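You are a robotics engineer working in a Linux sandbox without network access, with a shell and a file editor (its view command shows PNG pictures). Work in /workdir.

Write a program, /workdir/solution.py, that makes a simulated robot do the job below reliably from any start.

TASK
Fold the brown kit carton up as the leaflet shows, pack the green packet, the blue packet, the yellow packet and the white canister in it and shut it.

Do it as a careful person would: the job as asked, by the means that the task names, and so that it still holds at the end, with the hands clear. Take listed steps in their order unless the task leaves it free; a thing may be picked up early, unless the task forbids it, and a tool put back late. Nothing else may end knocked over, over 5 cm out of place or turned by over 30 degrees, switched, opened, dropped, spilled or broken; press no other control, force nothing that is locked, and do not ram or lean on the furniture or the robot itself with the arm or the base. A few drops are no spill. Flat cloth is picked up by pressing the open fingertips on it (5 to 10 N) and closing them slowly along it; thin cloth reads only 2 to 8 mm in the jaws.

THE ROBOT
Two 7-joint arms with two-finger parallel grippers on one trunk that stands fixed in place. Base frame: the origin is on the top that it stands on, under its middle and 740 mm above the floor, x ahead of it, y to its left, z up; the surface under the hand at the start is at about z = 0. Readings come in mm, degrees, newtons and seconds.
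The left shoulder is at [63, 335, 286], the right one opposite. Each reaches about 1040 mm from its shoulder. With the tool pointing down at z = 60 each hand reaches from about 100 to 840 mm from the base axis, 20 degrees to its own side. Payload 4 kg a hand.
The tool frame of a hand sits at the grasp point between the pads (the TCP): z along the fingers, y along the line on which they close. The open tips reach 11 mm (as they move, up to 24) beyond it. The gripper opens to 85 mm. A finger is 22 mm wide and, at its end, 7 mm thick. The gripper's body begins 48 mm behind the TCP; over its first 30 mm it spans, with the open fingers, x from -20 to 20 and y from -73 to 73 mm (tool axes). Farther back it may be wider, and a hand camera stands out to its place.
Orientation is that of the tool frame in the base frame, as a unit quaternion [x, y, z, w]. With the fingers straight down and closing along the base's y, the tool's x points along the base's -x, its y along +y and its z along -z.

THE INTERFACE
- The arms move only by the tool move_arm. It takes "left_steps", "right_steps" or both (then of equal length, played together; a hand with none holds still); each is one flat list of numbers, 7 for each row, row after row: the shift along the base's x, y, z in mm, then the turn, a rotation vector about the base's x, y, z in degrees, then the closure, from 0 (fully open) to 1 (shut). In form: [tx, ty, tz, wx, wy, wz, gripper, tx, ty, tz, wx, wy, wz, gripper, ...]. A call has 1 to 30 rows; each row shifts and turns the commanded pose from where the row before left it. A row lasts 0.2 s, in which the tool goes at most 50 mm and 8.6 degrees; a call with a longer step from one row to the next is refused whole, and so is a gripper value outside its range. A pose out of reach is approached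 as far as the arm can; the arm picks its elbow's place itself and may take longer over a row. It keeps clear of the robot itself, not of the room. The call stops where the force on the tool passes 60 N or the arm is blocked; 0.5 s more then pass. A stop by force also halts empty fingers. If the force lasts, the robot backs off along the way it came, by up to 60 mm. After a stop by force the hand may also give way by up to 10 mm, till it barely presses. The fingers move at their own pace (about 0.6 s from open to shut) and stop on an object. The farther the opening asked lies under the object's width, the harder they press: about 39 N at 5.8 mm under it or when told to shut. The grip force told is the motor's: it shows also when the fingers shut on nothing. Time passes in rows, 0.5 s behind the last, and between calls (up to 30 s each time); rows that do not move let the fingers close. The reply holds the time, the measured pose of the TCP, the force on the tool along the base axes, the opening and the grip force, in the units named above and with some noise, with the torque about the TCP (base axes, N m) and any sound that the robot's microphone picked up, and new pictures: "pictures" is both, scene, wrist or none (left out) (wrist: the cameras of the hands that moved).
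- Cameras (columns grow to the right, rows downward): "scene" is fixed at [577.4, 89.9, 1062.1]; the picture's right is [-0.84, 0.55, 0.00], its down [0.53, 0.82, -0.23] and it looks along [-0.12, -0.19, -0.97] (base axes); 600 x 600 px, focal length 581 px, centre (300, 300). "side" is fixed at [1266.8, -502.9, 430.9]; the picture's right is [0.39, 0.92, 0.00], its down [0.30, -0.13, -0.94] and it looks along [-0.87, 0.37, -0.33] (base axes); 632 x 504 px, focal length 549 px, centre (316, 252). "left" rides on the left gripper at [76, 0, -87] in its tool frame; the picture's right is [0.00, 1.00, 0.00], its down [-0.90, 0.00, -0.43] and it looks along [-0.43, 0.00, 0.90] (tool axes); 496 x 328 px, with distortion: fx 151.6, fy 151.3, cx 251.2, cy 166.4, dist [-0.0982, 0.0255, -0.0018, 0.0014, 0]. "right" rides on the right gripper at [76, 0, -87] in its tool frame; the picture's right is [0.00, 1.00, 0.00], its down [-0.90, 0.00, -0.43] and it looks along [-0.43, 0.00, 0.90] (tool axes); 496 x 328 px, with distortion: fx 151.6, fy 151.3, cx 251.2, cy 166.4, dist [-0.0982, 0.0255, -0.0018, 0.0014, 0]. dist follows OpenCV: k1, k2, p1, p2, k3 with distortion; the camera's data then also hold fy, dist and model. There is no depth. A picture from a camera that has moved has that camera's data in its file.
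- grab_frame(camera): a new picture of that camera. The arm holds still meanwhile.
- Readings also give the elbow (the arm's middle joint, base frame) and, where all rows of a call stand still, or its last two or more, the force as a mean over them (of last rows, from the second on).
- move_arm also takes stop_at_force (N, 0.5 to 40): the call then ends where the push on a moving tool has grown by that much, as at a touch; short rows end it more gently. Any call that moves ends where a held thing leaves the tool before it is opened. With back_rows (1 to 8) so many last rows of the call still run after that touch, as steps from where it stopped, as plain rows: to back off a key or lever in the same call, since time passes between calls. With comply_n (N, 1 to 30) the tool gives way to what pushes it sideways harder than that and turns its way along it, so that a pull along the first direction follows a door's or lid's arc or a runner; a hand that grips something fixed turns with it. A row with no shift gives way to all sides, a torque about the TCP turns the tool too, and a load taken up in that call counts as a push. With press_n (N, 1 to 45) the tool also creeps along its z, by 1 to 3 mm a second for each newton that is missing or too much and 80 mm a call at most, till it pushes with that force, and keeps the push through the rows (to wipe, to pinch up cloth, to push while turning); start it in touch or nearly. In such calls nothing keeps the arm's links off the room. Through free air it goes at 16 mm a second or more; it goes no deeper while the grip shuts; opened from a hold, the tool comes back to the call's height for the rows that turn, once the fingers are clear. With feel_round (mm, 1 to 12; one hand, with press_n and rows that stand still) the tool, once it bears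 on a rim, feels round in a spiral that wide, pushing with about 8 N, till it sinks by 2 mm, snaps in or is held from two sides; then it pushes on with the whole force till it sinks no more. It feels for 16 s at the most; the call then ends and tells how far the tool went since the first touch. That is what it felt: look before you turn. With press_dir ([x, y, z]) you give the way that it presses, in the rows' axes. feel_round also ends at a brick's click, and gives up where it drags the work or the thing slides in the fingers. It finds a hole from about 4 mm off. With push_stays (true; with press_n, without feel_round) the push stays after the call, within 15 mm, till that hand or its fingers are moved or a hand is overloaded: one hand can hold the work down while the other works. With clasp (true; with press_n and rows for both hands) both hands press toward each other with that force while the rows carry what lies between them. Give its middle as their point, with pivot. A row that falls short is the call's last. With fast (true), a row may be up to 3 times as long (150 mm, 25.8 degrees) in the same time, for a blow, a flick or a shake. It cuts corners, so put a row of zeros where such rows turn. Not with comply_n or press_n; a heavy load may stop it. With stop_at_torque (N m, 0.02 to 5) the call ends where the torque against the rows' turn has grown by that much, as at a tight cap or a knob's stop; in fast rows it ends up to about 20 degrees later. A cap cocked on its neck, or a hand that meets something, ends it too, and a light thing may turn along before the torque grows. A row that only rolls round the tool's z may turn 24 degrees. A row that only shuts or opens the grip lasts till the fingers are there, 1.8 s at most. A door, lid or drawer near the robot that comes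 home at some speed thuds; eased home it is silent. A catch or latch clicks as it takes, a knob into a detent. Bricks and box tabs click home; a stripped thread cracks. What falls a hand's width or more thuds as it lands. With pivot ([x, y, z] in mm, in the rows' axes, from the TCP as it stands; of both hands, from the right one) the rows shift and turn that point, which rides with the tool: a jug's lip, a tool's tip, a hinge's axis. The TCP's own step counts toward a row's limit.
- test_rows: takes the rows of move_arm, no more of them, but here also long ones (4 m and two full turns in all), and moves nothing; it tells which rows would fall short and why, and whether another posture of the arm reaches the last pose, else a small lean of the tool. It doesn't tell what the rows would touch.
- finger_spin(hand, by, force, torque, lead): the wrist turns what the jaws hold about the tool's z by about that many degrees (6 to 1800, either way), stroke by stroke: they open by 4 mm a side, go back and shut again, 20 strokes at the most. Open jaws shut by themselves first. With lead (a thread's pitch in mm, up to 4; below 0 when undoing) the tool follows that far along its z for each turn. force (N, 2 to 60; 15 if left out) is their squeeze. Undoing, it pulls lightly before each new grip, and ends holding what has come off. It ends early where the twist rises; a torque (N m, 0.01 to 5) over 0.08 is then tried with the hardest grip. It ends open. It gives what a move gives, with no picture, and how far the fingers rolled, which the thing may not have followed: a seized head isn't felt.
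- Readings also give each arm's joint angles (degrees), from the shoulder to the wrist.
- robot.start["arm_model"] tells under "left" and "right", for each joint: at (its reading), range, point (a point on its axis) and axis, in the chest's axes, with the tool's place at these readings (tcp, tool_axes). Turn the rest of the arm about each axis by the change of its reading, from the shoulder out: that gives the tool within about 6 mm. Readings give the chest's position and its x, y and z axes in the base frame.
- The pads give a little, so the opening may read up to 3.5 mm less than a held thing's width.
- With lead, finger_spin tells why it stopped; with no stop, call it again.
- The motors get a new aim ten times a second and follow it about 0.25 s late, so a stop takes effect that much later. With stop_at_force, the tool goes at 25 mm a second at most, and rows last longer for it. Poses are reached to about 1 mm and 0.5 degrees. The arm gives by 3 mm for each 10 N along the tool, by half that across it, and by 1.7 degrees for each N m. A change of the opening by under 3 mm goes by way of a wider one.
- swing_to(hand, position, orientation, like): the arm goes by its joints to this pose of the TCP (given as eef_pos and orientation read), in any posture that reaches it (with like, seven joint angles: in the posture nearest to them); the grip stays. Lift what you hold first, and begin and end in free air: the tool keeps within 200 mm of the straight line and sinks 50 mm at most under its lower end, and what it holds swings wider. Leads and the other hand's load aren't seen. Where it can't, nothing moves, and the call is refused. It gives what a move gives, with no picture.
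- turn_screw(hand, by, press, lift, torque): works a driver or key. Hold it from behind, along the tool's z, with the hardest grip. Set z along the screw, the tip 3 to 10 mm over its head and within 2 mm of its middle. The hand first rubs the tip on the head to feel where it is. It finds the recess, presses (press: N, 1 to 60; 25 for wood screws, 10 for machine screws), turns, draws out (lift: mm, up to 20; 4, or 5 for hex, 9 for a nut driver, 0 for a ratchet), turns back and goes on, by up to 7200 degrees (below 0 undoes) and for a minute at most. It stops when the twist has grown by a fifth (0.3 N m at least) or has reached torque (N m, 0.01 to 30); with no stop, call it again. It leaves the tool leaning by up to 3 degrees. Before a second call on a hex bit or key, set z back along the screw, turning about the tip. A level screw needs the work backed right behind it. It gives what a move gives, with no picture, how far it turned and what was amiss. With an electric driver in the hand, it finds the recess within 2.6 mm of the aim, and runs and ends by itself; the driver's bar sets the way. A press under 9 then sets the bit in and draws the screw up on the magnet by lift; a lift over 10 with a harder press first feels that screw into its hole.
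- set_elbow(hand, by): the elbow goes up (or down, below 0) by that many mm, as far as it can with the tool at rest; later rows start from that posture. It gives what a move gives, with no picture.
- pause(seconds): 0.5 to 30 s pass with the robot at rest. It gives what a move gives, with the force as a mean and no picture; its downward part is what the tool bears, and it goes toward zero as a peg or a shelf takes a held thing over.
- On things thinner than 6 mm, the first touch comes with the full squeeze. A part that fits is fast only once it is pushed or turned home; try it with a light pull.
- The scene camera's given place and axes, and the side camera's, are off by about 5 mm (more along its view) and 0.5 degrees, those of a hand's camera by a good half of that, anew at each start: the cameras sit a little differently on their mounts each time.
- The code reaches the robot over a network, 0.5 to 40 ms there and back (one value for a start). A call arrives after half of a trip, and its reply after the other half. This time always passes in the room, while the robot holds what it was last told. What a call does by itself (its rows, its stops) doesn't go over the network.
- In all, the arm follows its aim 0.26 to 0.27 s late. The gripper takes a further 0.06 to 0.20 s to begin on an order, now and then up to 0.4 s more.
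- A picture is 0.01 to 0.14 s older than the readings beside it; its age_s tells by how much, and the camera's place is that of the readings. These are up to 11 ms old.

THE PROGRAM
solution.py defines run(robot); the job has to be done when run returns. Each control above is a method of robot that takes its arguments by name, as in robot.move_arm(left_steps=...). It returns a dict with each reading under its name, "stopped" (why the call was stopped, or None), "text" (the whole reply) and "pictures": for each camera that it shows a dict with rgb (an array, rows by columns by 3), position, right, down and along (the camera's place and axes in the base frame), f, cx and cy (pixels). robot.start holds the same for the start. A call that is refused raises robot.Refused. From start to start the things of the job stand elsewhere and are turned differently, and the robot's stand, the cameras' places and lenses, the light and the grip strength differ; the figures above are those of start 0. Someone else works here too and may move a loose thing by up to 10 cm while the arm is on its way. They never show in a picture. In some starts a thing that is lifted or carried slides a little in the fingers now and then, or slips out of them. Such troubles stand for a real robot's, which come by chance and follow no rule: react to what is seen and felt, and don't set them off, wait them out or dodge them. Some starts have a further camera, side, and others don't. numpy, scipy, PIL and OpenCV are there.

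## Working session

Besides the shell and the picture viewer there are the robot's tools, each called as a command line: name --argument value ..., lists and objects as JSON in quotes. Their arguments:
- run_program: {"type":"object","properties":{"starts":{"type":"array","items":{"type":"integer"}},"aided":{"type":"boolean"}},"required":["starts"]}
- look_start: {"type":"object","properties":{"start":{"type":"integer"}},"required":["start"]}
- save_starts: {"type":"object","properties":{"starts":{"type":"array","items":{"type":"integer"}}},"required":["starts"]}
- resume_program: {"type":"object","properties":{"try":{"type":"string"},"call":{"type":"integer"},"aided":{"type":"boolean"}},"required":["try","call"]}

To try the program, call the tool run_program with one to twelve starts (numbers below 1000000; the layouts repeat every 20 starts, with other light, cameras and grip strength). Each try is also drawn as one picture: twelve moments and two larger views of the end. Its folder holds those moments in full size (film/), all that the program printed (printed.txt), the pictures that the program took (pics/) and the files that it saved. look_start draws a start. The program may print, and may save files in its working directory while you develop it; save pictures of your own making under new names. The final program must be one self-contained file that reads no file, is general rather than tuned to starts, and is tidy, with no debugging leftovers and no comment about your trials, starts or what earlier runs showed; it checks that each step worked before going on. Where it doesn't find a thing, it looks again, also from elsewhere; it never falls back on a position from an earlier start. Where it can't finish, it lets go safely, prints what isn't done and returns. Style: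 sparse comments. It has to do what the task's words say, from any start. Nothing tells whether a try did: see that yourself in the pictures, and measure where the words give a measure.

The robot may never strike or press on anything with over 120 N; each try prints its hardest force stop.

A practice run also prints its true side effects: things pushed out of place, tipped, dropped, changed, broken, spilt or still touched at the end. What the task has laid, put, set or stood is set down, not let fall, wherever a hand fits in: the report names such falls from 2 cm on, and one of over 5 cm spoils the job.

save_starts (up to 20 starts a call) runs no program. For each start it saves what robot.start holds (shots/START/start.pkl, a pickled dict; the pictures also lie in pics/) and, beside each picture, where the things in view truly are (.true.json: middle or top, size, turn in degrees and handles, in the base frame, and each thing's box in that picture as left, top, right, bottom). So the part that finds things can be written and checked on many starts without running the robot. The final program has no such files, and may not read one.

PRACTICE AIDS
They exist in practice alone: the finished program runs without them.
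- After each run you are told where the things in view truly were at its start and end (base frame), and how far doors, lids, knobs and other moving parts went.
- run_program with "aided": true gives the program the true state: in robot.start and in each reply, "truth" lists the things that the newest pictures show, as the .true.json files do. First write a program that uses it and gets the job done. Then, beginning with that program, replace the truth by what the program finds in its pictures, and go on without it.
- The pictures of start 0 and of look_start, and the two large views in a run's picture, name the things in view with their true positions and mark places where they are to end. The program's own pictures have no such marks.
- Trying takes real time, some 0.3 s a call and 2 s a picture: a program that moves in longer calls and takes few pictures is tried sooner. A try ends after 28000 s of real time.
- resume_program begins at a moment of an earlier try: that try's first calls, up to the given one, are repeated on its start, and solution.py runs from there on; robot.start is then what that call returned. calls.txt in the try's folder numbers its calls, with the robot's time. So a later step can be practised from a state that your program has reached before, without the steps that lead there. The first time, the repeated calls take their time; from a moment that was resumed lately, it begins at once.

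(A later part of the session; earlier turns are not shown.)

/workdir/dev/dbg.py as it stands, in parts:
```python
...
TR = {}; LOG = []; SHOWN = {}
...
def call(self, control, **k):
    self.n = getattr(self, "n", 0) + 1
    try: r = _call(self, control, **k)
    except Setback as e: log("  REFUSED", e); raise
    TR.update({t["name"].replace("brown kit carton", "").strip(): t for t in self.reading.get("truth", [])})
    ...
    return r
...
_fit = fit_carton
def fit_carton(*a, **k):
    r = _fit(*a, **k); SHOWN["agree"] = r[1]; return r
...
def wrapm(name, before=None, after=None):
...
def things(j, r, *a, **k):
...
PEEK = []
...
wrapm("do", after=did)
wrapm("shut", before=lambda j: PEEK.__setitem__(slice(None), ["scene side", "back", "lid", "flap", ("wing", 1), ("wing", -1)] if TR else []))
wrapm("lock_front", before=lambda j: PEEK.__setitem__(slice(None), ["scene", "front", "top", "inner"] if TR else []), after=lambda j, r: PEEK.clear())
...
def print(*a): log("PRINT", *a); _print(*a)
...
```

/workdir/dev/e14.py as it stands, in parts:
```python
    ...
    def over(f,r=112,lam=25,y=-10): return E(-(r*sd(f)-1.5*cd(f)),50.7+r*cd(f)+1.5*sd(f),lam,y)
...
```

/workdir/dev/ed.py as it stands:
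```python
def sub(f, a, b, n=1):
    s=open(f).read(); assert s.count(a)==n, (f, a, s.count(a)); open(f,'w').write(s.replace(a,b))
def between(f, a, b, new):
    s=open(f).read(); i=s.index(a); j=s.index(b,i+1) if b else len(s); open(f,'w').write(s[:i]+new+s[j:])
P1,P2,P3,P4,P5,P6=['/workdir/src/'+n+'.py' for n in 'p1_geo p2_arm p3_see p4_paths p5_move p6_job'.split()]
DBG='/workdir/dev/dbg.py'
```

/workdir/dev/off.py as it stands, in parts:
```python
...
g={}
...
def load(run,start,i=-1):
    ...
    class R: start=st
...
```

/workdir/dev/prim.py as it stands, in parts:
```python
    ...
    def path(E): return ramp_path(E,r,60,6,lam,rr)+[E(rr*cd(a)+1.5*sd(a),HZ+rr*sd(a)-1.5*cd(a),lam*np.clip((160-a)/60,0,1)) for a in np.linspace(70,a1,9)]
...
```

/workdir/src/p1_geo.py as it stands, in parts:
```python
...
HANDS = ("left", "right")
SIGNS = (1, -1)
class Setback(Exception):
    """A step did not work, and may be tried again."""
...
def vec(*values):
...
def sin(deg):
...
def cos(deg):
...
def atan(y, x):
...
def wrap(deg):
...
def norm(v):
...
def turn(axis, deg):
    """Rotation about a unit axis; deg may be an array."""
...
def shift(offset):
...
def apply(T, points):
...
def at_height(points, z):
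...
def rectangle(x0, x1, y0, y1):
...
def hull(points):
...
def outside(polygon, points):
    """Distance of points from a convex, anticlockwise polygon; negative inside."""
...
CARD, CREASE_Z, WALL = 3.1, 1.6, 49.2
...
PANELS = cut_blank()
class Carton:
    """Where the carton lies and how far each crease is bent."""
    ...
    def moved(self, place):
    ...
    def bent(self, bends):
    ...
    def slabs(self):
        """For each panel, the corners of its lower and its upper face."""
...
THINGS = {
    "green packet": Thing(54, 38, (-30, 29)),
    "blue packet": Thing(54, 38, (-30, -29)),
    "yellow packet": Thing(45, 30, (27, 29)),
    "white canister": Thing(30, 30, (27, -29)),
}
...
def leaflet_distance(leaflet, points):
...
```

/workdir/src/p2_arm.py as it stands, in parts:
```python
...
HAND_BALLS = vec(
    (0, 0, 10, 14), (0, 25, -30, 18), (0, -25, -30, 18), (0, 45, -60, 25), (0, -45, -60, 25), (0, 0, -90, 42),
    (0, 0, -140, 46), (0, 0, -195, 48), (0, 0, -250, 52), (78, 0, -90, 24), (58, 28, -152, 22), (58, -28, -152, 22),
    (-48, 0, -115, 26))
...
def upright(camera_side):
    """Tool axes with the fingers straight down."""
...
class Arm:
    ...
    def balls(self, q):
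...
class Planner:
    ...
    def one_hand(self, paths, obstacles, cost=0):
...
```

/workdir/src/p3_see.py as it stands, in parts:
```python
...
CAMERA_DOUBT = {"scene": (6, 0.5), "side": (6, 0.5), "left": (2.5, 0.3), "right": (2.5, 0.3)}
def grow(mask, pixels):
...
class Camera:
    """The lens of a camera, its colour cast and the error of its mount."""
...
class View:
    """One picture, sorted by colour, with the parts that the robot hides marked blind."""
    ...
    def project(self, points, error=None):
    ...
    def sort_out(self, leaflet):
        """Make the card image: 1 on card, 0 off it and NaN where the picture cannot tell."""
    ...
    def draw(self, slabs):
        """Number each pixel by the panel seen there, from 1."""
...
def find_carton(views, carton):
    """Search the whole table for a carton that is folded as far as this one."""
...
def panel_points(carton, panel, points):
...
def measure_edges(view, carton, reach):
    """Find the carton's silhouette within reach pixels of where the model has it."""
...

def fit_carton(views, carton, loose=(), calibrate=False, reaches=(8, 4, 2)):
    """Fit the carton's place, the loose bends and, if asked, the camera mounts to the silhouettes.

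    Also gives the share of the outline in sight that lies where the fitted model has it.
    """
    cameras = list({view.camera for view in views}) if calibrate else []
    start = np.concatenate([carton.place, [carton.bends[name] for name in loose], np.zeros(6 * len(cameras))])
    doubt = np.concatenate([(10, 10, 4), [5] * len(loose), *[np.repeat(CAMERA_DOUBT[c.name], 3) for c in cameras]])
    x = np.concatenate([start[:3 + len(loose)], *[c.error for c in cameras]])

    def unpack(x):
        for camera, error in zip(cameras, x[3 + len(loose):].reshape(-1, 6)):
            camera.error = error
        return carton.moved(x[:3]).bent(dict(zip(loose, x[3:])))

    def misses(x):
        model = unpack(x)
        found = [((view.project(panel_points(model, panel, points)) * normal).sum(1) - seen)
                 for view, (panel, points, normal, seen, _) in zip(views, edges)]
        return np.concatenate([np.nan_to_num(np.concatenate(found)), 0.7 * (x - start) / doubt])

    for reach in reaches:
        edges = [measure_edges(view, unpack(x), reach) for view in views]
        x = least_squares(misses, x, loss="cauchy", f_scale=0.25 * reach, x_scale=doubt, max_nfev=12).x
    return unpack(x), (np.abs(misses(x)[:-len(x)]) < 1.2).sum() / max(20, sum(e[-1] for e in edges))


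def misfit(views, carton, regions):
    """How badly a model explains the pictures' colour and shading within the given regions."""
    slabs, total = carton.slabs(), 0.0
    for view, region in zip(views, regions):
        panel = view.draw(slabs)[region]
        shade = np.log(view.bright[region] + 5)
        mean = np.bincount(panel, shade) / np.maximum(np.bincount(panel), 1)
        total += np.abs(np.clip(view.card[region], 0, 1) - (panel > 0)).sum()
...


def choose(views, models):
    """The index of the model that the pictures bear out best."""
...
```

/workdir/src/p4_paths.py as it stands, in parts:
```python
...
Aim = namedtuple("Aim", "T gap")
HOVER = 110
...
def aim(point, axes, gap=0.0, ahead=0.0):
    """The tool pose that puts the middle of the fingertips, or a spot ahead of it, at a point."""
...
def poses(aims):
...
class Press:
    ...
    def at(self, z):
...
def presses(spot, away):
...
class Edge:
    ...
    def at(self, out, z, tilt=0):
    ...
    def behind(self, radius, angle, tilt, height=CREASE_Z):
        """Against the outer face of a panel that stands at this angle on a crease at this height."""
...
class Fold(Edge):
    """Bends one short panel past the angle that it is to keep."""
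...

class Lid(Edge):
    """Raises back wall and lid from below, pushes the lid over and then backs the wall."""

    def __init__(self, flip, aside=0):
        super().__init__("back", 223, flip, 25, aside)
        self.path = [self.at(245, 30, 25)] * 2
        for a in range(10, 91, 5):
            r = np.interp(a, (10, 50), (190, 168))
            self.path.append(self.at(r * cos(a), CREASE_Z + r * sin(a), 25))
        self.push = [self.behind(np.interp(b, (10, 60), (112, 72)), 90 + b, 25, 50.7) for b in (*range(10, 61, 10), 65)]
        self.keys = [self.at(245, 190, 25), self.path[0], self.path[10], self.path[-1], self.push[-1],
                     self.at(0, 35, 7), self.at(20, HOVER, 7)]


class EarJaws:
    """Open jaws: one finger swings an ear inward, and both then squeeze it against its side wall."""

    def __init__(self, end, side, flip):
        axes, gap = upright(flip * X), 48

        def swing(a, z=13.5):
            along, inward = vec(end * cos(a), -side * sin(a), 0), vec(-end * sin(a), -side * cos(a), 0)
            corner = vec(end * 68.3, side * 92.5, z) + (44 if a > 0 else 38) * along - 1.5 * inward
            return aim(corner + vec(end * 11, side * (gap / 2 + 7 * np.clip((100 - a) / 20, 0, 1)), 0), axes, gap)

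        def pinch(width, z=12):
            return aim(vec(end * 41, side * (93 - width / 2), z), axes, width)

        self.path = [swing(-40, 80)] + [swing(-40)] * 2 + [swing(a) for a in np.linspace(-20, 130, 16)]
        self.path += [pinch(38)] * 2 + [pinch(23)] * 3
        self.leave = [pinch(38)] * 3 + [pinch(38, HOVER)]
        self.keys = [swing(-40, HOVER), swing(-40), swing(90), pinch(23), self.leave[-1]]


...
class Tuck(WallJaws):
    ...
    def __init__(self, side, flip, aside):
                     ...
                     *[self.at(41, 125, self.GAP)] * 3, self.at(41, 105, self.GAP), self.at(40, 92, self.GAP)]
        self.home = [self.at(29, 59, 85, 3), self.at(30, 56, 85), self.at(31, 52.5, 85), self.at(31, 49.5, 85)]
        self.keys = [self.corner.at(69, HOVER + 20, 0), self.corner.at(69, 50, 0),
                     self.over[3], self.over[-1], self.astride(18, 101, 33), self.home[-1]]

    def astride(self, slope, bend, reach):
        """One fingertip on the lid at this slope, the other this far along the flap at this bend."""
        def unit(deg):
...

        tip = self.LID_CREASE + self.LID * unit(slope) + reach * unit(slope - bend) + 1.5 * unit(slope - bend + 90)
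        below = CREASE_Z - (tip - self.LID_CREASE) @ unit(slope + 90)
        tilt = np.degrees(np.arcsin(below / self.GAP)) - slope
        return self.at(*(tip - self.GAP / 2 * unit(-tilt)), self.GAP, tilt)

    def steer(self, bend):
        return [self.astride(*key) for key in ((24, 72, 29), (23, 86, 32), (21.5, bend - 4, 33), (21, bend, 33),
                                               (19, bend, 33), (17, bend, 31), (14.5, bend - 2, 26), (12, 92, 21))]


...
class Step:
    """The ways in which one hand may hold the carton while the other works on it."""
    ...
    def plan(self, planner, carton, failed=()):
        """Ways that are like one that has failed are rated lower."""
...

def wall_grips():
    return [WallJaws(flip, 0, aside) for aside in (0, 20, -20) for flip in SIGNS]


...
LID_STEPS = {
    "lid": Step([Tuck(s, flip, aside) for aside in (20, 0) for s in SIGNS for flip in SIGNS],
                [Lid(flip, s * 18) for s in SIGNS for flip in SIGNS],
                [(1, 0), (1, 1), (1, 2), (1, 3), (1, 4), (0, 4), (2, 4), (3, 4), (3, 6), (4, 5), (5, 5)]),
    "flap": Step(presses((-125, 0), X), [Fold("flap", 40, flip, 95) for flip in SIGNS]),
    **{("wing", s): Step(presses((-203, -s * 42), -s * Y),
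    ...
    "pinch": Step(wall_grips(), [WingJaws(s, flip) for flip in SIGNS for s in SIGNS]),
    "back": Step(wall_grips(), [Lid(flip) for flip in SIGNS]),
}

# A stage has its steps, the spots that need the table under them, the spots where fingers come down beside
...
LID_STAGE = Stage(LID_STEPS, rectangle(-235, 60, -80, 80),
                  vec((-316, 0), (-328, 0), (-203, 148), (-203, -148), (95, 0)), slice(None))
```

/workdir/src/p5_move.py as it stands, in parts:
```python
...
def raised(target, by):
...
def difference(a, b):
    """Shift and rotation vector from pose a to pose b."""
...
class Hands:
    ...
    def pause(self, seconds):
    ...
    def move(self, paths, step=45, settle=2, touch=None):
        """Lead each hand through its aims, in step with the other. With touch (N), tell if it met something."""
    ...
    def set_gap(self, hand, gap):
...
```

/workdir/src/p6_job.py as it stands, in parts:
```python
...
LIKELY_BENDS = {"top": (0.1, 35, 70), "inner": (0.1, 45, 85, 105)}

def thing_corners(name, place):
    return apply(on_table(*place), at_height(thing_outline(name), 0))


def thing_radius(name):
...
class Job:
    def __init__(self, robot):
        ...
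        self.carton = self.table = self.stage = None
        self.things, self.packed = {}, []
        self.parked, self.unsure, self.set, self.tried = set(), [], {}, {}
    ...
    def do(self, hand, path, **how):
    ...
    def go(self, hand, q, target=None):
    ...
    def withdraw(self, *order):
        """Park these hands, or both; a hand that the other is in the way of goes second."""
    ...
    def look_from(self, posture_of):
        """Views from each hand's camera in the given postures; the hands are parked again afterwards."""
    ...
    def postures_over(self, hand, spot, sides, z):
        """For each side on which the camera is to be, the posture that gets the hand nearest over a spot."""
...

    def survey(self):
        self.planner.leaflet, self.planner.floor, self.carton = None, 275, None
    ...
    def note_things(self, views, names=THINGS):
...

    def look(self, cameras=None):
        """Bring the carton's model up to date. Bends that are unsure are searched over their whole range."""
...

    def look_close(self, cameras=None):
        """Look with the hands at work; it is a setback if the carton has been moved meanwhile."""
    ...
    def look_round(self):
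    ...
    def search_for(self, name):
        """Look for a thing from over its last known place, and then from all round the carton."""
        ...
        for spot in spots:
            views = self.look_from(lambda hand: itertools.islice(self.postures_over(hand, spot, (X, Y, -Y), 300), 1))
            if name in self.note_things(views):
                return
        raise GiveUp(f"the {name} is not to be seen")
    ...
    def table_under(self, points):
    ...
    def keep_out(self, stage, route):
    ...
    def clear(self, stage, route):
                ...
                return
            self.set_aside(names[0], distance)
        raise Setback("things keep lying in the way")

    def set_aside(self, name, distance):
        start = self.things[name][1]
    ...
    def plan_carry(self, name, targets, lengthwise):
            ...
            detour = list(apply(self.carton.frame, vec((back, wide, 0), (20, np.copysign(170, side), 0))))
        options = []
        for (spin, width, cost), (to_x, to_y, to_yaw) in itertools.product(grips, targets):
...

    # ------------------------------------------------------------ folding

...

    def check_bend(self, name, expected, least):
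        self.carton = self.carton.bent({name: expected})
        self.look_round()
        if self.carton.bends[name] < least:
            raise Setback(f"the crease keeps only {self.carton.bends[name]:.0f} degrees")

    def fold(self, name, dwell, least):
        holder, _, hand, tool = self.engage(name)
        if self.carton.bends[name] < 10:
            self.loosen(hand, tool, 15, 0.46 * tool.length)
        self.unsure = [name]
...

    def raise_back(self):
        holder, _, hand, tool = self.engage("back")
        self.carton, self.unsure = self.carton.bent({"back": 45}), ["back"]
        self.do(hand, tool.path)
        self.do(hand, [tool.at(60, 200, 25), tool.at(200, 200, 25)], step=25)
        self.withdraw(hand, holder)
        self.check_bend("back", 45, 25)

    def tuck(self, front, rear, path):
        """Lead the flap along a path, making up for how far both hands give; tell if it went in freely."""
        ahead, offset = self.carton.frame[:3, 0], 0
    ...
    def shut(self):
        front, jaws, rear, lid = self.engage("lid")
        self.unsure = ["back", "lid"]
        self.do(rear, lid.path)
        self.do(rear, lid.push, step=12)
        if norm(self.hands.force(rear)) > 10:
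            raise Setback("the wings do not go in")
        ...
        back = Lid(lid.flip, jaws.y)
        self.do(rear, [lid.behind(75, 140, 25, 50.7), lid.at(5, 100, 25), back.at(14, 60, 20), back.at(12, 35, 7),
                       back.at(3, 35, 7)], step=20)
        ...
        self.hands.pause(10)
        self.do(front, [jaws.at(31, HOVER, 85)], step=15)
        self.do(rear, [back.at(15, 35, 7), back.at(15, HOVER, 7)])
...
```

```bash
cd /workdir; cat >> dev/off.py <<'E'
import json,os
def views_of(j,run,start,first,count=4):
    """views from saved pictures numbered first.. ; arms taken as parked"""
    d=f'/workdir/runs/{run:03d}_start{start}'; S=pickle.load(open(d+'/state.pkl','rb')); cams=S['hist'][-1]['cams']; V=[]
    for n in range(first,first+count):
        for f in glob.glob(f'{d}/pics/{n:03d}_*.png'):
            name=f.split('_')[-1][:-4]; p=json.load(open(f[:-3]+'json')); p['rgb']=cv2.imread(f)[...,::-1]
            c=Camera(name,p); c.error,c.cast=cams[name]
            body=np.vstack([j.hands.balls(h)[len(HAND_BALLS)*(h==name):] for h in HANDS] if name not in HANDS else [np.zeros((1,4))])
            body[:,3]=np.minimum(body[:,3]+7,62)*(name not in HANDS)*j.mask
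            v=View(c,p,body); v.sort_out(j.planner.leaflet); v.rgb=p['rgb']; V.append(v)
    return V
Job.mask=0
def overlay(V,carton,f='/workdir/tmp/m.png',size=480,reach=4):
    ims=[]
    for v in V:
        uv=v.project(np.vstack([s.reshape(-1,3) for s in carton.slabs().values()])); uv=uv[np.isfinite(uv).all(1)]
        c=(uv.min(0)+uv.max(0))/2; w=np.ptp(uv,axis=0).max()*0.55+5; s=size/(2*w); M=np.array([[s,0,size/2-s*c[0]],[0,s,size/2-s*c[1]]])
        im=cv2.warpAffine(v.rgb[...,::-1].copy(),M,(size,size),flags=cv2.INTER_CUBIC); im=cv2.convertScaleAbs(im,alpha=1.4); raw=im.copy()
        for sl in carton.slabs().values():
            p=v.project(sl[1])
            if np.isfinite(p).all(): cv2.polylines(im,[np.round(p@M[:,:2].T+M[:,2]).astype(np.int32)],True,(0,255,0),1)
        panel,pts,nrm,seen,n=measure_edges(v,carton,reach); p=v.project(panel_points(carton,panel,pts)); q=p+nrm*(seen-(p*nrm).sum(1))[:,None]
        for a in q@M[:,:2].T+M[:,2]: cv2.circle(im,tuple(np.round(a).astype(int)),2,(0,0,255),-1)
        ims.append(np.vstack([raw,im]))
    cv2.imwrite(f,np.hstack(ims))
E
cat > tmp/a.py <<'E'
import sys; sys.path.insert(0,'/workdir/dev')
from off import *
j=load(51,3,1); V=views_of(j,51,3,177)
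c=Carton((408,7,344),{('side',1):85})
f,a=fit_carton(V,c,[('side',1)]); print(f.place,f.bends['side',1],a)
for v in V:
    f,a=fit_carton([v],c,[('side',1)]); print(v.camera.name,f.place,f.bends['side',1],a)
print([round(misfit(V,c.bent({('side',1):b}),[grow(v.draw(c.slabs())>0,10)&np.isfinite(v.card) for v in V])) for b in range(56,100,4)])
overlay(V,c)
E
python3 tmp/a.py
```

```text
[408.4   7.1 344.3] 72.05919804438798 0.9701492537313433
scene [408.1   7.1 344.3] 85.0 0.9560439560439561
right [411.6   8.3 344.1] 82.61066016075945 0.9855072463768116
left [408.    5.2 344.2] 83.56079133126721 1.0
side [409.    9.3 344.2] 84.18937914739308 0.961038961038961
[17138, 16984, 16816, 16687, 16526, 16456, 16460, 16541, 16700, 16849, 17006]
```

View /workdir/tmp/m.png

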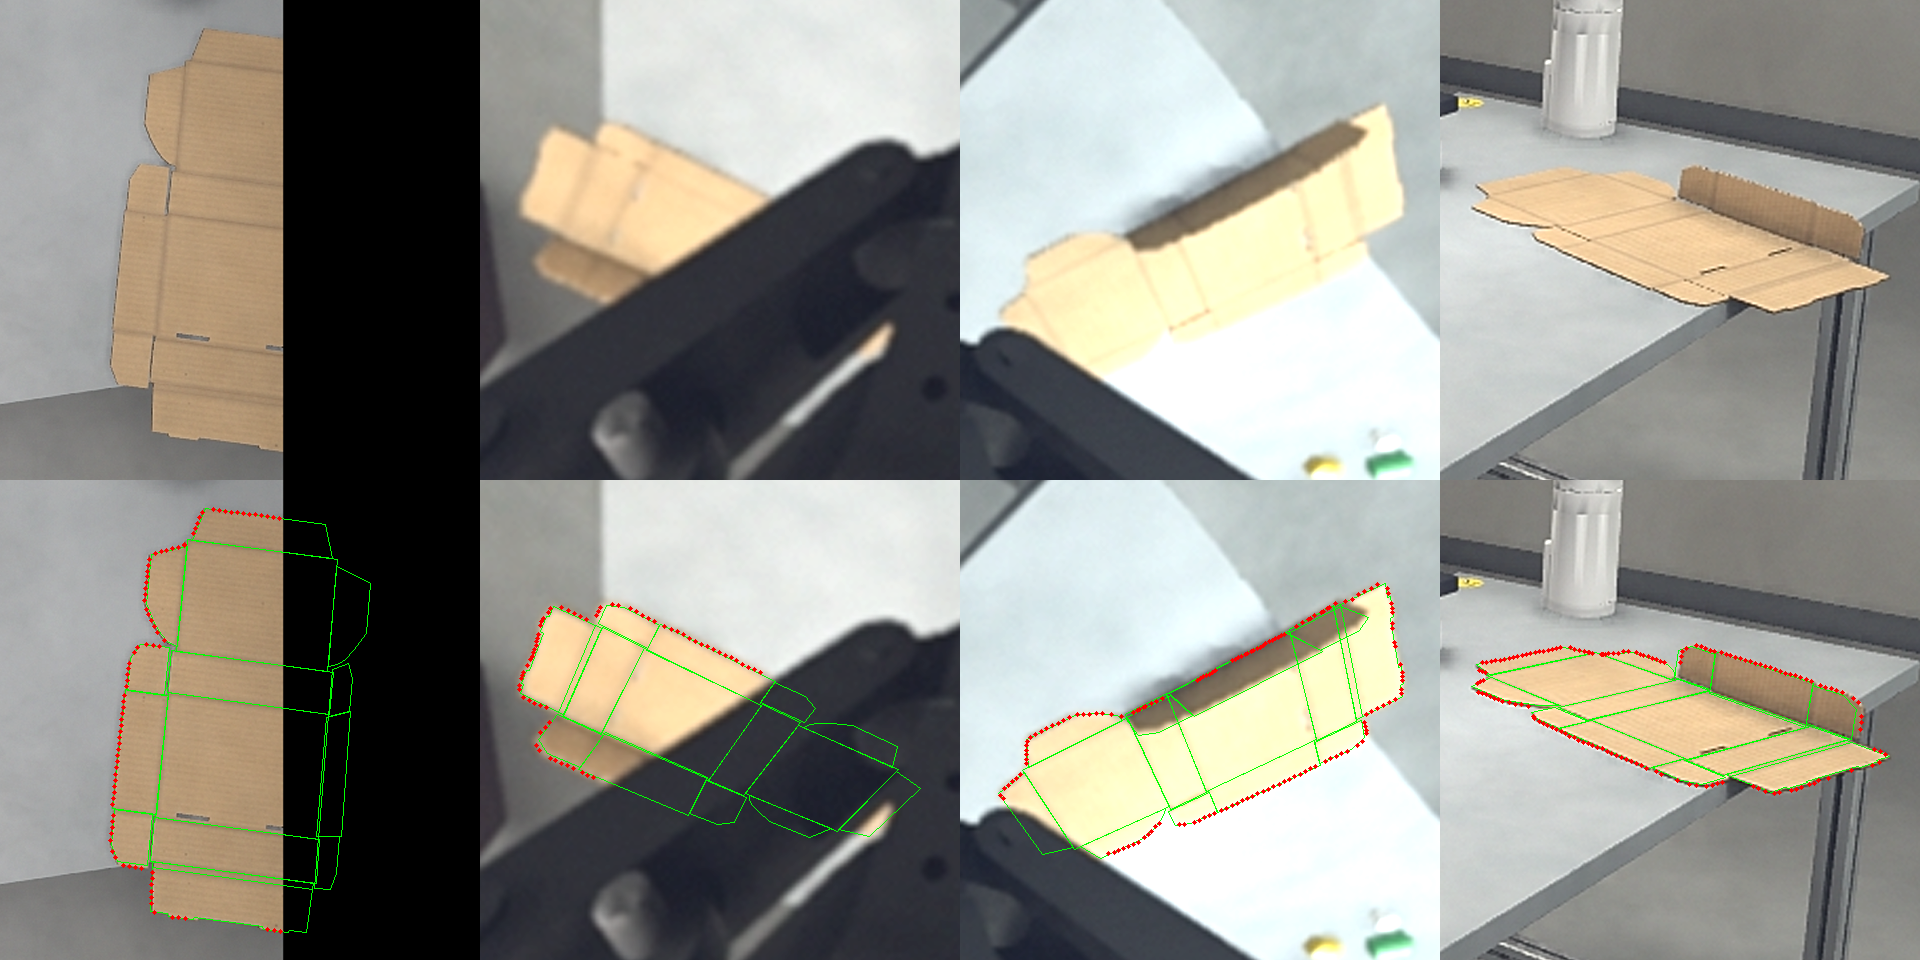

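```bash
cd /workdir; cat > tmp/e.py <<'E'
import sys; sys.path.insert(0,'/workdir/dev')
from ed import *
between(P3,"def fit_carton(","def misfit(",'''def fit_carton(views, carton, loose=(), calibrate=False, reaches=(8, 4, 2)):
    """Fit the carton's place, the loose bends and, if asked, the camera mounts to the silhouettes.

    Each picture may also shift a little. Gives the model and the share of the outline in sight that agrees with it.
    """
    cameras = list({view.camera for view in views}) if calibrate else []
    parts = np.cumsum((3, len(loose), 2 * len(views)))
    start = np.concatenate([carton.place, [carton.bends[name] for name in loose], np.zeros(2 * len(views) + 6 * len(cameras))])
    doubt = np.concatenate([(10, 10, 4), [5] * len(loose), [0.1 if calibrate else 0.35] * (2 * len(views)),
                            *[np.repeat(CAMERA_DOUBT[c.name], 3) for c in cameras]])
    x = np.concatenate([start[:parts[-1]], *[c.error for c in cameras]])

    def unpack(x):
        place, bends, shifts, errors = np.split(x, parts)
        for camera, error in zip(cameras, errors.reshape(-1, 6)):
            camera.error = error
        return carton.moved(place).bent(dict(zip(loose, bends))), shifts.reshape(-1, 2)

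    def misses(x):
        model, shifts = unpack(x)
        return np.nan_to_num(np.concatenate([((view.project(panel_points(model, panel, points)) + by) * normal).sum(1) - seen
                                             for view, by, (panel, points, normal, seen, _) in zip(views, shifts, edges)]))

    def residuals(x, scale):
        miss = misses(x)
        return np.r_[np.sign(miss) * scale * np.sqrt(np.log1p((miss / scale) ** 2)), 0.5 * (x - start) / doubt]

    for reach in reaches:
        edges = [measure_edges(view, unpack(x)[0], reach) for view in views]
        x = least_squares(residuals, x, x_scale=doubt, max_nfev=12, args=(0.25 * reach,)).x
    return unpack(x)[0], (np.abs(misses(x)) < 1.2).sum() / max(20, sum(e[-1] for e in edges))


''')
between(P4,"class Lid(Edge):","class EarJaws:",'''class Lid(Edge):
    """Raises back wall and lid from below, pushes the lid over and then backs the wall."""

    def __init__(self, flip, aside=0):
        super().__init__("back", 223, flip, 25, aside)
        rise = self.rise(0)
        self.keys = [self.at(245, 190, 25), rise[0], rise[10], rise[-1], self.push(0, 0)[-1],
                     self.at(0, 35, 7), self.at(20, HOVER, 7)]

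    def on_lid(self, back, lid, radius):
        """Against the lid's outer face, this far from its crease."""
        T, gap = self.behind(radius, back + lid, 25, CREASE_Z + WALL * sin(back))
        return Aim(shift(WALL * cos(back) * self.out) @ T, gap)

    def rise(self, lid):
        """Lift until the lid stands upright. Sliding inward too early would jam the card and buckle it."""
        path = [self.at(245, 10, 25)] * 2
        for angle in (3, *range(10, 91, 5)):
            back = max(0, angle - lid)
            path.append(self.on_lid(back, angle - back, np.interp(angle, (40, 85), (149, 119))))
        return path

    def push(self, back, lid):
        """Push the upright lid over. If its crease is soft already, push close to it, or the wall stays behind."""
        if lid < 12:
            return [self.on_lid(90, bend, np.interp(bend, (10, 60), (112, 72))) for bend in (*range(10, 61, 10), 65)]
        start = vec(back, lid) + max(0, 95 - back - lid) / 2
        return [self.on_lid(*start, 110)] + [self.on_lid(*bends, 38) for bends in np.linspace(start, (90, 66), 7)]


''')
sub(P4,'''        self.home = [self.at(29, 59, 85, 3), self.at(30, 56, 85), self.at(31, 52.5, 85), self.at(31, 49.5, 85)]
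''','''        self.home = [self.at(x, z, self.GAP) for x, z in ((29, 56), (40, 55), (40, 51), (40, 47.5))]
''')
sub(P4,'''        below = CREASE_Z - (tip - self.LID_CREASE) @ unit(slope + 90)
''','''        below = (self.LID_CREASE - tip) @ unit(slope + 90)
''')
sub(P4,'''        return [self.astride(*key) for key in ((24, 72, 29), (23, 86, 32), (21.5, bend - 4, 33), (21, bend, 33),
                                               (19, bend, 33), (17, bend, 31), (14.5, bend - 2, 26), (12, 92, 21))]
''','''        keys = (24, 72, 29), (23, 86, 32), (21.5, bend - 4, 33), (21, bend, 33), (17, bend, 31), (13, bend - 2, 24)
        return [self.astride(*key) for key in keys] + [self.at(25.5, 59.5, self.GAP, 4)]
''')
between(P6,"    def raise_back(self):","    def tuck(self",'''    def raise_back(self):
        holder, _, hand, tool = self.engage("back")
        self.carton, self.unsure = self.carton.bent({"back": 35}), ["back", "lid"]
        self.do(hand, tool.rise(self.carton.bends["lid"]))
        self.hands.pause(5)
        self.do(hand, [tool.at(60, 200, 25), tool.at(200, 200, 25)], step=25)
        self.withdraw(hand, holder)
        self.check_bend("back", 35, 18)

''')
sub(P6,'''        self.unsure = ["back", "lid"]
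        self.do(rear, lid.path)
        self.do(rear, lid.push, step=12)
''','''        bends, self.unsure = self.carton.bends, ["back", "lid"]
        self.do(rear, lid.rise(bends["lid"]))
        self.do(rear, lid.push(bends["back"], bends["lid"]), step=12)
''')
sub(P6,"self.do(rear, [lid.behind(75, 140, 25, 50.7), lid.at(5, 100, 25),","self.do(rear, [raised(lid.push(bends[\"back\"], bends[\"lid\"])[-1], 18), lid.at(5, 100, 25),")
sub(P6,"self.do(front, [jaws.at(31, HOVER, 85)], step=15)","self.do(front, [jaws.at(42, 60, jaws.GAP), jaws.at(42, HOVER, jaws.GAP)], step=15)")
sub(P4,'presses((-125, 0), X)','presses((-175, 0), X)')
sub(DBG,'''    self.n = getattr(self, "n", 0) + 1
''','''    self.n = getattr(self, "n", 0) + 1
    if self.n > 1150: raise RuntimeError("too many calls")
''')
E
python3 tmp/e.py; cat > tmp/a.py <<'E'
import sys; sys.path.insert(0,'/workdir/dev')
from off import *
j=load(51,3,1); V=views_of(j,51,3,177)
c=Carton((408,7,344),{('side',1):85})
t=time.time(); f,a=fit_carton(V,c,[('side',1)]); print(f.place,f.bends['side',1],a,time.time()-t)
for n in (156,200,223,246):
    f,a=fit_carton(views_of(j,51,3,n),c,[('side',1)]); print(f.place,f.bends['side',1],a)
for s in (0,1,10,17,18):
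    j=load(51,s,11); out=[]
    for x in (-125,-160,-175,-190,-205):
        st=Step(presses((x,0),X),[Fold("flap",40,flip,95) for flip in SIGNS]); h,w=st.plan(j.planner,j.carton); out.append((x,round(h.score),int(h.index),int(w.index)))
    print(s,out)
E
python3 tmp/a.py
```

```text
[408.7   6.9 344.3] 83.42337065681866 0.9701492537313433 1.0268118381500244
[407.    6.2 344.2] 134.16678693012332 0.7313019390581718
[408.9   7.  344.3] 83.5072381522645 0.9698924731182795
[408.9   6.9 344.2] 83.57862033173889 0.9680851063829787
[409.3   7.4 344.2] 83.93486413711281 0.9640591966173362
0 [(-125, 28, 0, 0), (-160, 28, 0, 0), (-175, 28, 0, 0), (-190, 28, 0, 0), (-205, 10, 0, 0)]
1 [(-125, 26, 0, 0), (-160, 26, 0, 0), (-175, 27, 2, 0), (-190, 27, 2, 0), (-205, 10, 0, 0)]
10 [(-125, 28, 0, 0), (-160, 28, 0, 0), (-175, 28, 0, 0), (-190, 28, 0, 0), (-205, 10, 0, 0)]
17 [(-125, 21, 2, 0), (-160, 25, 2, 0), (-175, 27, 2, 0), (-190, 27, 2, 0), (-205, 10, 0, 0)]
18 [(-125, 28, 0, 0), (-160, 28, 0, 0), (-175, 28, 0, 0), (-190, 28, 0, 0), (-205, 10, 0, 0)]
```

```bash
cd /workdir; cat > tmp/e.py <<'E'
import sys; sys.path.insert(0,'/workdir/dev')
from ed import *
sub(P3,"x = least_squares(residuals, x, x_scale=doubt, max_nfev=12, args=(0.25 * reach,)).x",
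"x = least_squares(residuals, x, bounds=(start - 5 * doubt, start + 5 * doubt), x_scale=doubt, max_nfev=12,\n                          args=(0.25 * reach,)).x")
sub(P4,'presses((-175, 0), X)','presses((-185, 0), X)')
sub(P6,'''            self.set_aside(names[0], distance)
        raise Setback("things keep lying in the way")
''','''            if not self.set_aside(names[0], distance):
                if not self.set:
                    raise Setback(f"there is no free spot for the {names[0]}")
                self.pack(names[0])
        raise Setback("things keep lying in the way")
''')
between(P6,"    def set_aside(self","    # ------------------------------------------------------------ folding",'''    def set_aside(self, name, distance, onward=None):
        """Move a thing to the nearest free spot, from which it can be carried onward; tell if there was one."""
        start = self.things[name][1]
        spots = vec(*itertools.product(range(0, 800, 25), range(-750, 751, 25)))
        room = distance(spots) - thing_radius(name) - 12
        for spot in [place for n, place in self.things.values() if n != name]:
            room = np.minimum(room, norm(spots - spot[:2]) - 85)
        room = np.minimum(room, norm(spots[:, None] - self.planner.feet).min(1) - 190)
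        if self.planner.leaflet is not None:
            room = np.minimum(room, leaflet_distance(self.planner.leaflet, at_height(spots, 60)) - 110)
        cost = np.where(room > 0, norm(spots - start[:2]) - 2 * np.minimum(room, 25), np.inf)
        pads = spots[:, None] + rectangle(-30, 30, -30, 30)
        for _ in range(30):
            doubt = self.table.doubt(pads.reshape(-1, 2)).reshape(-1, 4).max(1)
            total = cost + 2 * doubt + 60 * (doubt > 0)
            i = total.argmin()
            if np.isinf(total[i]):
                break
            targets = [vec(*spots[i], start[2] + spin) for spin in (0, 45, -45, 90)]
            targets = [target for target in targets if not onward or self.plan_carry(name, target, onward, True)]
            if targets and self.plan_carry(name, start, targets, False) and self.table_under(pads[i]):
                self.carry(name, targets, False)
                self.look_round()
                return True
            cost[norm(spots - spots[i]) < 55] = np.inf
        return False

    # ------------------------------------------------------------ carrying things

    def standing_card(self):
        return [hull(slab.reshape(-1, 3)) for slab in self.carton.slabs().values() if slab[..., 2].max() > 9]

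    def grips(self, name, place, packing):
        """Ways to take hold of a thing. To go into the carton, it is held upright and across its width."""
        thing = THINGS[name]
        kinds = [(spin, thing.width, 0) for spin in ((0, 180) if thing.length > thing.width else range(0, 360, 30))]
        if thing.length > thing.width and not packing:
            kinds += [(spin, thing.length, 8) for spin in (90, 270)]
        shapes = self.standing_card() + [hull(thing_corners(*t)) for n, t in self.things.items() if n != name]
        for (spin, width, cost), tilt in itertools.product(kinds, (0,) if packing else (0, 18, -18, 33, -33)):
            axes = upright(turn(Z, place[2] + spin) @ X) @ turn(Y, tilt)
            for gap in (width + 24, width + 12):
                fingers = vec(*itertools.product((-11, 0, 11), (-gap / 2 - 7, -gap / 2, gap / 2, gap / 2 + 7), (0, -45)))
                room = min([outside(shape, vec(*place[:2], 0) + fingers @ axes.T).min() for shape in shapes], default=50)
                if room > (5 if gap > width + 12 else 1):
                    yield Grip(axes, width, gap, 6 + 8 * abs(sin(tilt)), cost + max(0, 8 - room) + abs(tilt) / 3)
                    break

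    def carry_line(self, start, goal):
        """Points from one spot to another: round the raised lid, high over the walls and low elsewhere."""
        stops = [start[:2], goal[:2]]
        local = apply(np.linalg.inv(self.carton.frame), at_height(stops, 0))
        if self.carton.bends["back"] > 4 and local[0, 0] < -30 < local[1, 0] + 45 and abs(local[0, :2]).max() > 92:
            side = np.copysign(1, local[0, 1])
            corners = vec((local[0, 0], side * max(abs(local[0, 1]), 200), 0), (20, side * 170, 0))
            stops[1:1] = apply(self.carton.frame, corners)[:, :2]
        way = np.r_[0, np.cumsum(norm(np.diff(stops, axis=0)) + 1)]
        line = np.column_stack([np.interp(np.linspace(0, way[-1], 11), way, column) for column in np.transpose(stops)])
        near = np.min([outside(shape, line) for shape in self.standing_card()] + [np.full(11, np.inf)], 0) < 45 + way[-1] / 10
        tall = np.max([slab[..., 2].max() for name, slab in self.carton.slabs().items() if name == "base" or goal is None])
        return np.column_stack([line, np.where(near, 68, 34)])

    def plan_carry(self, name, start, targets, packing):
        """The hand, the grip and the path that take a thing from a place to one of the targets."""
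        options, thing = [], THINGS[name]
        lines = [self.carry_line(start, target) for target in targets]
        for grip, (target, line) in itertools.product(self.grips(name, start, packing), zip(targets, lines)):
            swings = wrap(target[2] - start[2] + vec(0, 180))
            if thing.length == thing.width:
                swings = wrap(target[2] - atan(*grip.axes[1::-1, 0]) + vec(0, 90, 180, 270)) if packing else swings
            for swing in swings[np.abs(swings) < 140]:
                aloft = [aim(point, turn(Z, t * swing) @ grip.axes) for t, point in zip(np.linspace(0, 1, len(line)), line)]
                hover, down, land = (raised(aloft[i], z - line[i, 2]) for i, z in ((0, 120), (0, grip.z), (-1, grip.z)))
                options.append((grip, [hover, down, *aloft, land], target, grip.cost + abs(swing) / 45))
        if options:
            way = self.one_hand([poses(option[1]) for option in options], vec(*[option[3] for option in options]))
            if way.score + options[way.index][3] > -2:
                return way, *options[way.index][:3]
        return None

    def carry(self, name, targets, packing):
        """Pick a thing up and set it down at one of the targets; gives the hand that did it."""
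        hand = None
        for _ in range(4):
            plan = self.plan_carry(name, self.things[name][1], targets, packing)
            if plan is None:
                raise Setback(f"the {name} cannot be gripped where it lies")
            way, grip, (hover, down, *aloft, land), target = plan
            if way.hand == hand and norm(vec(*difference(self.hands.aims[hand].T, hover.T))).max() < 12:
                break
            if hand and way.hand != hand:
                self.withdraw()
            hand = way.hand
            self.go(hand, way.q[0], Aim(hover.T, grip.gap))
            if name not in self.note_things(self.look()):
                self.withdraw()
                self.search_for(name)
                hand = None
        else:
            raise Setback(f"the {name} does not lie still")
        self.hands.move({hand: [Aim(hover.T, grip.gap), Aim(raised(down, 26).T, grip.gap)]})
        if self.hands.move({hand: [Aim(down.T, grip.gap)]}, touch=5):
            raise Setback(f"a finger came down on something beside the {name}")
        self.hands.set_gap(hand, 0)
        if abs(self.hands.width(hand) + 1.5 - grip.width) > 3.5:
            raise Setback(f"the jaws did not get the {name} alone")
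        self.loose.add(name)
        try:
            self.hands.move({hand: aloft[:1] * 2 + aloft + aloft[-1:]}, step=35)
            if self.hands.width(hand) < grip.width - 8:
                raise Setback(f"the {name} slipped out")
            self.hands.move({hand: [raised(land, 28)]})
        finally:
            if self.hands.width(hand) > 8:
                T = self.hands.aims[hand].T
                self.hands.move({hand: [raised(Aim(T, 0), land.T[2, 3] - 4 - T[2, 3])]}, touch=3)
                self.hands.set_gap(hand, self.hands.width(hand) + 11)
        self.loose.remove(name)
        self.things[name] = name, target
        self.rise(hand)
        return hand

    def is_inside(self, name, place):
        x, y, _ = np.abs(apply(np.linalg.inv(self.carton.frame), thing_corners(name, place))).max(0)
        return x < 70 and y < 84

    def pack(self, name):
        if name in self.packed:
            return
        self.withdraw()
        if name not in self.note_things(self.look()):
            self.search_for(name)
        place = self.things[name][1]
        slots = [vec(*apply(self.carton.frame, vec(*THINGS[name].slot, 0))[:2], self.carton.place[2])]
        direct = self.plan_carry(name, place, slots, True)
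        if not self.is_inside(name, place) or direct and name in self.loose:
            around = self.keep_out(LID_STAGE, [self.carton.place])
            if not direct and not self.set_aside(name, lambda points: around(points) - 30, slots):
                raise Setback(f"the {name} cannot be gripped where it lies")
            hand = self.carry(name, slots, True)
            found = self.note_things(self.look([hand, "scene"]), [name])
            self.withdraw()
            if name not in found:
                self.search_for(name)
            if not self.is_inside(*self.things[name]):
                raise Setback(f"the {name} is not in the carton")
        self.packed.append(name)
        del self.things[name]

''')
sub(P6,'''        tall = np.max([slab[..., 2].max() for name, slab in self.carton.slabs().items() if name == "base" or goal is None])
''','')
sub(P6,'''self.things, self.packed = {}, []''','''self.things, self.packed, self.loose = {}, [], set()''')
sub(P6,'''def thing_corners(''','''Grip = namedtuple("Grip", "axes width gap z cost")


def thing_corners(''')
sub(P6,'''105)}


Grip''','''105)}
Grip''')
E
python3 tmp/e.py; cat > tmp/a.py <<'E'
import sys; sys.path.insert(0,'/workdir/dev')
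from off import *
def carry(self,name,targets,packing):
    p=self.plan_carry(name,self.things[name][1],targets,packing); w,g,path,t=p
    print('   carry',name,self.things[name][1],t,w.hand,round(w.score),'tilt %.0f'%np.degrees(np.arccos(-g.axes[2,2])),g.width,g.gap,[round(a.T[2,3]-24) for a in path]); self.things[name]=name,t
Job.carry=carry; Job.look_round=lambda s:0; Job.table_under=lambda s,p: s.table.doubt(p).max()<30
for s,i in ((0,14),(1,14),(10,14),(17,14),(18,14)):
    j=load(51,s,i); print(s,j.carton.place)
    for name in THINGS:
        t=time.time(); place=j.things[name][1]
        slots=[vec(*apply(j.carton.frame,vec(*THINGS[name].slot,0))[:2],j.carton.place[2])]
        if not j.plan_carry(name,place,slots,True):
            around=j.keep_out(LID_STAGE,[j.carton.place]); print('  aside',j.set_aside(name,lambda p:around(p)-30,slots),'%.1fs'%(time.time()-t))
        try: j.carry(name,slots,True)
        except Exception as e: print('   fail',name,place,e)
        del j.things[name]
E
python3 tmp/a.py
```

```text
0 [ 418.4 -144.6  -89.7]
   carry green packet [ 626.6 -251.6  -56.6] [ 447.2 -114.5  -89.7] right 24 tilt 0 38 62 [120, 6, 34, 34, 34, 68, 68, 68, 68, 68, 68, 68, 68, 6]
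   carry blue packet [ 535.1 -260.2   31.9] [ 389.2 -114.7  -89.7] right 25 tilt 0 38 62 [120, 6, 68, 68, 68, 68, 68, 68, 68, 68, 68, 68, 68, 6]
   carry yellow packet [137.1   7.7 -48. ] [200. -25. -48.] left 15 tilt 33 30 54 [116, 7, 30, 30, 30, 30, 30, 30, 30, 30, 30, 30, 30, 7]
  aside True 1.5s
   carry yellow packet [200. -25. -48.] [ 447.5 -171.5  -89.7] left 25 tilt 0 30 54 [120, 6, 34, 34, 34, 34, 68, 68, 68, 68, 68, 68, 68, 6]
   carry white canister [192.5 128.4   0. ] [ 389.5 -171.7  -89.7] right 8 tilt 0 30 54 [120, 6, 34, 34, 34, 34, 34, 34, 68, 68, 68, 68, 68, 6]
1 [385.8  58.5 133.5]
   carry green packet [ 550.2 -300.   -77.8] [385.4  16.8 133.5] right 24 tilt 0 38 62 [120, 6, 34, 34, 34, 34, 68, 68, 68, 68, 68, 68, 68, 6]
   carry blue packet [ 550.6 -399.6   85.5] [427.5  56.7 133.5] right 24 tilt 0 38 62 [120, 6, 34, 34, 34, 68, 68, 68, 68, 68, 68, 68, 68, 6]
   carry yellow packet [168.2 114.9  28. ] [346.2  58.2 133.5] right 23 tilt 0 30 54 [120, 6, 34, 34, 34, 34, 68, 68, 68, 68, 68, 68, 68, 6]
   carry white canister [67.  54.7  0. ] [175. 125.   0.] right 11 tilt 33 30 54 [116, 7, 30, 30, 30, 30, 30, 30, 30, 30, 30, 30, 30, 7]
  aside True 5.5s
   carry white canister [175. 125.   0.] [388.3  98.1 133.5] right 26 tilt 0 30 54 [120, 6, 34, 34, 34, 34, 68, 68, 68, 68, 68, 68, 68, 6]
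10 [529.  -17.9  73.9]
   carry green packet [184.6 212.3 -64.2] [492.9 -38.7  73.9] right 23 tilt 0 38 62 [120, 6, 34, 34, 34, 34, 34, 34, 68, 68, 68, 68, 68, 6]
   carry blue packet [295.9 234.   32. ] [548.6 -54.7  73.9] right 21 tilt 0 38 62 [120, 6, 34, 34, 34, 34, 68, 68, 68, 68, 68, 68, 68, 6]
   carry yellow packet [ 166.  -236.8  -72. ] [508.6  16.1  73.9] left 13 tilt 0 30 54 [120, 6, 34, 34, 34, 34, 34, 34, 34, 68, 68, 68, 68, 6]
   carry white canister [ 249.8 -250.7    0. ] [564.4   0.1  73.9] left 25 tilt 0 30 54 [120, 6, 34, 34, 34, 34, 68, 68, 68, 68, 68, 68, 68, 6]
17 [ 307.8 -302.9 -105. ]
   carry green packet [ 210.9 -476.9   35. ] [ 200. -575.   35.] right 8 tilt 33 54 78 [116, 7, 30, 30, 30, 30, 30, 30, 30, 30, 30, 30, 30, 7]
  aside True 1.9s
   carry green packet [ 200. -575.   35.] [ 343.6 -281.4 -105. ] right -2 tilt 0 38 62 [120, 6, 34, 34, 34, 34, 34, 68, 68, 68, 68, 68, 68, 6]
   carry blue packet [ 298.3 -514.7  -88. ] [ 475. -350.    2.] right 18 tilt 18 38 62 [119, 8, 33, 33, 33, 33, 67, 67, 67, 67, 67, 67, 33, 8]
  aside True 3.5s
   carry blue packet [ 475. -350.    2.] [ 287.6 -266.4 -105. ] right -3 tilt 0 38 62 [120, 6, 34, 68, 68, 68, 68, 68, 68, 68, 68, 68, 68, 6]
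   carry yellow packet [242.2  63.2  79.9] [ 475.  -325.    34.9] right 2 tilt 33 30 54 [116, 7, 30, 30, 64, 64, 64, 64, 64, 64, 64, 64, 64, 7]
  aside True 3.4s
   carry yellow packet [ 475.  -325.    34.9] [ 328.8 -336.5 -105. ] right 6 tilt 0 30 54 [120, 6, 34, 68, 68, 68, 68, 68, 68, 68, 68, 68, 68, 6]
  aside False 22.6s
   fail white canister [174.6 150.4   0. ] cannot unpack non-iterable NoneType object
18 [ 416.1 -185.6  -90.4]
   carry green packet [ 598.  -300.8   -3. ] [ 445.3 -155.8  -90.4] right 24 tilt 0 38 62 [120, 6, 34, 34, 68, 68, 68, 68, 68, 68, 68, 68, 68, 6]
   carry blue packet [ 525.2 -377.3   55. ] [ 387.3 -155.4  -90.4] right 25 tilt 0 38 62 [120, 6, 34, 34, 34, 68, 68, 68, 68, 68, 68, 68, 68, 6]
   carry yellow packet [188.7  29.2 -32. ] [ 444.9 -212.8  -90.4] left 20 tilt 0 30 54 [120, 6, 34, 34, 34, 34, 34, 68, 68, 68, 68, 68, 68, 6]
   carry white canister [190.8 183.8   0. ] [ 386.9 -212.4  -90.4] right 2 tilt 0 30 54 [120, 6, 34, 34, 34, 34, 34, 68, 68, 68, 68, 68, 68, 6]
```

```bash
cd /workdir; cat > tmp/e.py <<'E'
import sys; sys.path.insert(0,'/workdir/dev')
from ed import *
sub(P6,'''            swings = wrap(target[2] - start[2] + vec(0, 180))
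            if thing.length == thing.width:
                swings = wrap(target[2] - atan(*grip.axes[1::-1, 0]) + vec(0, 90, 180, 270)) if packing else swings
''','''            heading = atan(grip.axes[1, 0], grip.axes[0, 0]) if packing else start[2]
            swings = wrap(target[2] - heading + vec(0, 180))
''')
sub(P6,"options, thing = [], THINGS[name]","options = []")
sub(P6,"def plan_carry(self, name, start, targets, packing):","def plan_carry(self, name, start, targets, packing, least=3):")
sub(P6,"options[way.index][3] > -2:","options[way.index][3] > least:")
sub(P6,"plan = self.plan_carry(name, self.things[name][1], targets, packing)","plan = self.plan_carry(name, self.things[name][1], targets, packing, -3)")
sub(P6,"self.plan_carry(name, target, onward, True)]","self.plan_carry(name, target, onward, True, 8)]")
sub(P4,'''def wall_grips():''','''class Packing:
    """One hand reaches every thing's place in the carton."""

    keys = np.stack([poses([aim(vec(*thing.slot, z), upright(flip * X)) for thing in THINGS.values() for z in (9, 70)])
                     for flip in SIGNS])

    def plan(self, planner, carton):
        return [planner.one_hand(carton.frame @ self.keys, dict.fromkeys(HANDS), -4)]


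def wall_grips():''')
sub(P4,'''    "back": Step(wall_grips(), [Lid(flip) for flip in SIGNS]),
''','''    "back": Step(wall_grips(), [Lid(flip) for flip in SIGNS]),
    "packing": Packing(),
''')
# second look from above before a bend is called wrong
between(P6,"    def look(self, cameras=None):","    def look_close(",'''    def look(self, cameras=None, more=()):
        """Bring the carton's model up to date. Bends that are unsure are searched over their whole range."""
        views = self.eyes.look(cameras) + list(more)

        def fit(model):
            return fit_carton(views, model, [name for name, bend in model.bends.items() if bend and name not in self.set])

        def match(model):
            fits = [fit(model)]
            if self.unsure:
                ranges = [LIKELY_BENDS.get(name, np.arange(0.1, 110, 8)) for name in self.unsure]
                models = [fits[0][0].bent(dict(zip(self.unsure, bends))) for bends in itertools.product(*ranges)]
                fits.append(fit(models[choose(views, models)]))
            return max(fits[::-1], key=lambda entry: entry[1] + 0.02 * (entry is fits[-1]))

        carton, agreement = match(self.carton)
        if agreement < 0.72:
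            elsewhere = find_carton(views, self.carton)
            if elsewhere:
                carton, agreement = max((carton, agreement), match(elsewhere), key=lambda entry: entry[1])
        if agreement < 0.55:
            raise Setback("the carton is not as expected")
        self.carton, self.unsure = carton, []
        return views

''')
between(P6,"    def check_bend(","    def fold(self",'''    def check_bend(self, name, expected, least):
        self.carton, unsure = self.carton.bent({name: expected}), self.unsure
        self.look_round()
        if self.carton.bends[name] < least:
            self.unsure = unsure
            self.look(more=self.look_over(self.carton.slabs()[PANELS[name].parent].mean((0, 1)), 260))
        if self.carton.bends[name] < least:
            raise Setback(f"the crease keeps only {self.carton.bends[name]:.0f} degrees")

''')
sub(P6,'''            views = self.look_from(lambda hand: itertools.islice(self.postures_over(hand, spot, (X, Y, -Y), 300), 1))
            if name in self.note_things(views):
''','''            if name in self.note_things(self.look_over(spot, 300)):
''')
sub(P6,'''    def survey(self):''','''    def look_over(self, spot, z):
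        return self.look_from(lambda hand: itertools.islice(self.postures_over(hand, spot, (X, Y, -Y), z), 1))

    def survey(self):''')
sub(P6,'''            return max(fits[::-1], key=lambda entry: entry[1] + 0.02 * (entry is fits[-1]))
''','''            return fits[0] if fits[0][1] > fits[-1][1] + 0.04 else fits[-1]
''')
sub(DBG,'wrapm("shut", before','wrapm("raise_back", before=lambda j: PEEK.__setitem__(slice(None), ["scene side", "back", "lid", "flap"] if TR else []), after=lambda j, r: PEEK.clear())\nwrapm("fold", before=lambda j, n, *a: PEEK.__setitem__(slice(None), ["scene side", "back", "lid", "flap"] if TR and n == "flap" else []), after=lambda j, r, *a: PEEK.clear())\nwrapm("shut", before')
E
python3 tmp/e.py; cat > tmp/b.py <<'E'
import sys; sys.path.insert(0,'/workdir/dev')
from off import *
for s in (18,1,17,0,10):
    j=load(51,s,9); R={}; t=time.time()
    p=j.best_station(LID_STAGE,list(LID_STEPS),R)[0]; print(s,j.carton.place,p,{str(k[0]):round(v) for k,v in R.items() if k[1:]==tuple(p)},'%.0fs'%(time.time()-t))
E
python3 tmp/b.py; python3 dev/mk.py res=51_0; grep "STEP 18" runs/051_start0/log.txt
```

```text
18 [437.6 -85.2  37.3] [ 410. -180.  -90.] {'lid': 23, "('wing', -1)": 28, "('wing', 1)": 26, 'back': 28, 'flap': 28, 'pinch': 20, 'packing': 30} 7s
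1 [477.3 -14.6  53.6] [375.  60. 135.] {"('wing', -1)": 27, 'flap': 27, "('wing', 1)": 24, 'lid': 22, 'pinch': 28, 'back': 20, 'packing': 31} 5s
17 [ 448.  -275.8    2. ] [ 410. -300. -105.] {'lid': 26, "('wing', 1)": 27, 'pinch': 23, 'packing': 23, "('wing', -1)": 28, 'flap': 27, 'back': 27} 8s
0 [426.9 -65.1  28.3] [ 410. -140.  -90.] {'lid': 23, 'pinch': 27, "('wing', 1)": 28, "('wing', -1)": 28, 'back': 28, 'flap': 28, 'packing': 30} 7s
10 [ 475.8 -125.9  181.9] [515. -20.  75.] {'flap': 28, 'lid': 22, "('wing', 1)": 26, 'back': 27, "('wing', -1)": 28, 'pinch': 26, 'packing': 30} 8s
2049 lines
STEP 18 call 601 t=1012 real=1092 shutting the lid
```

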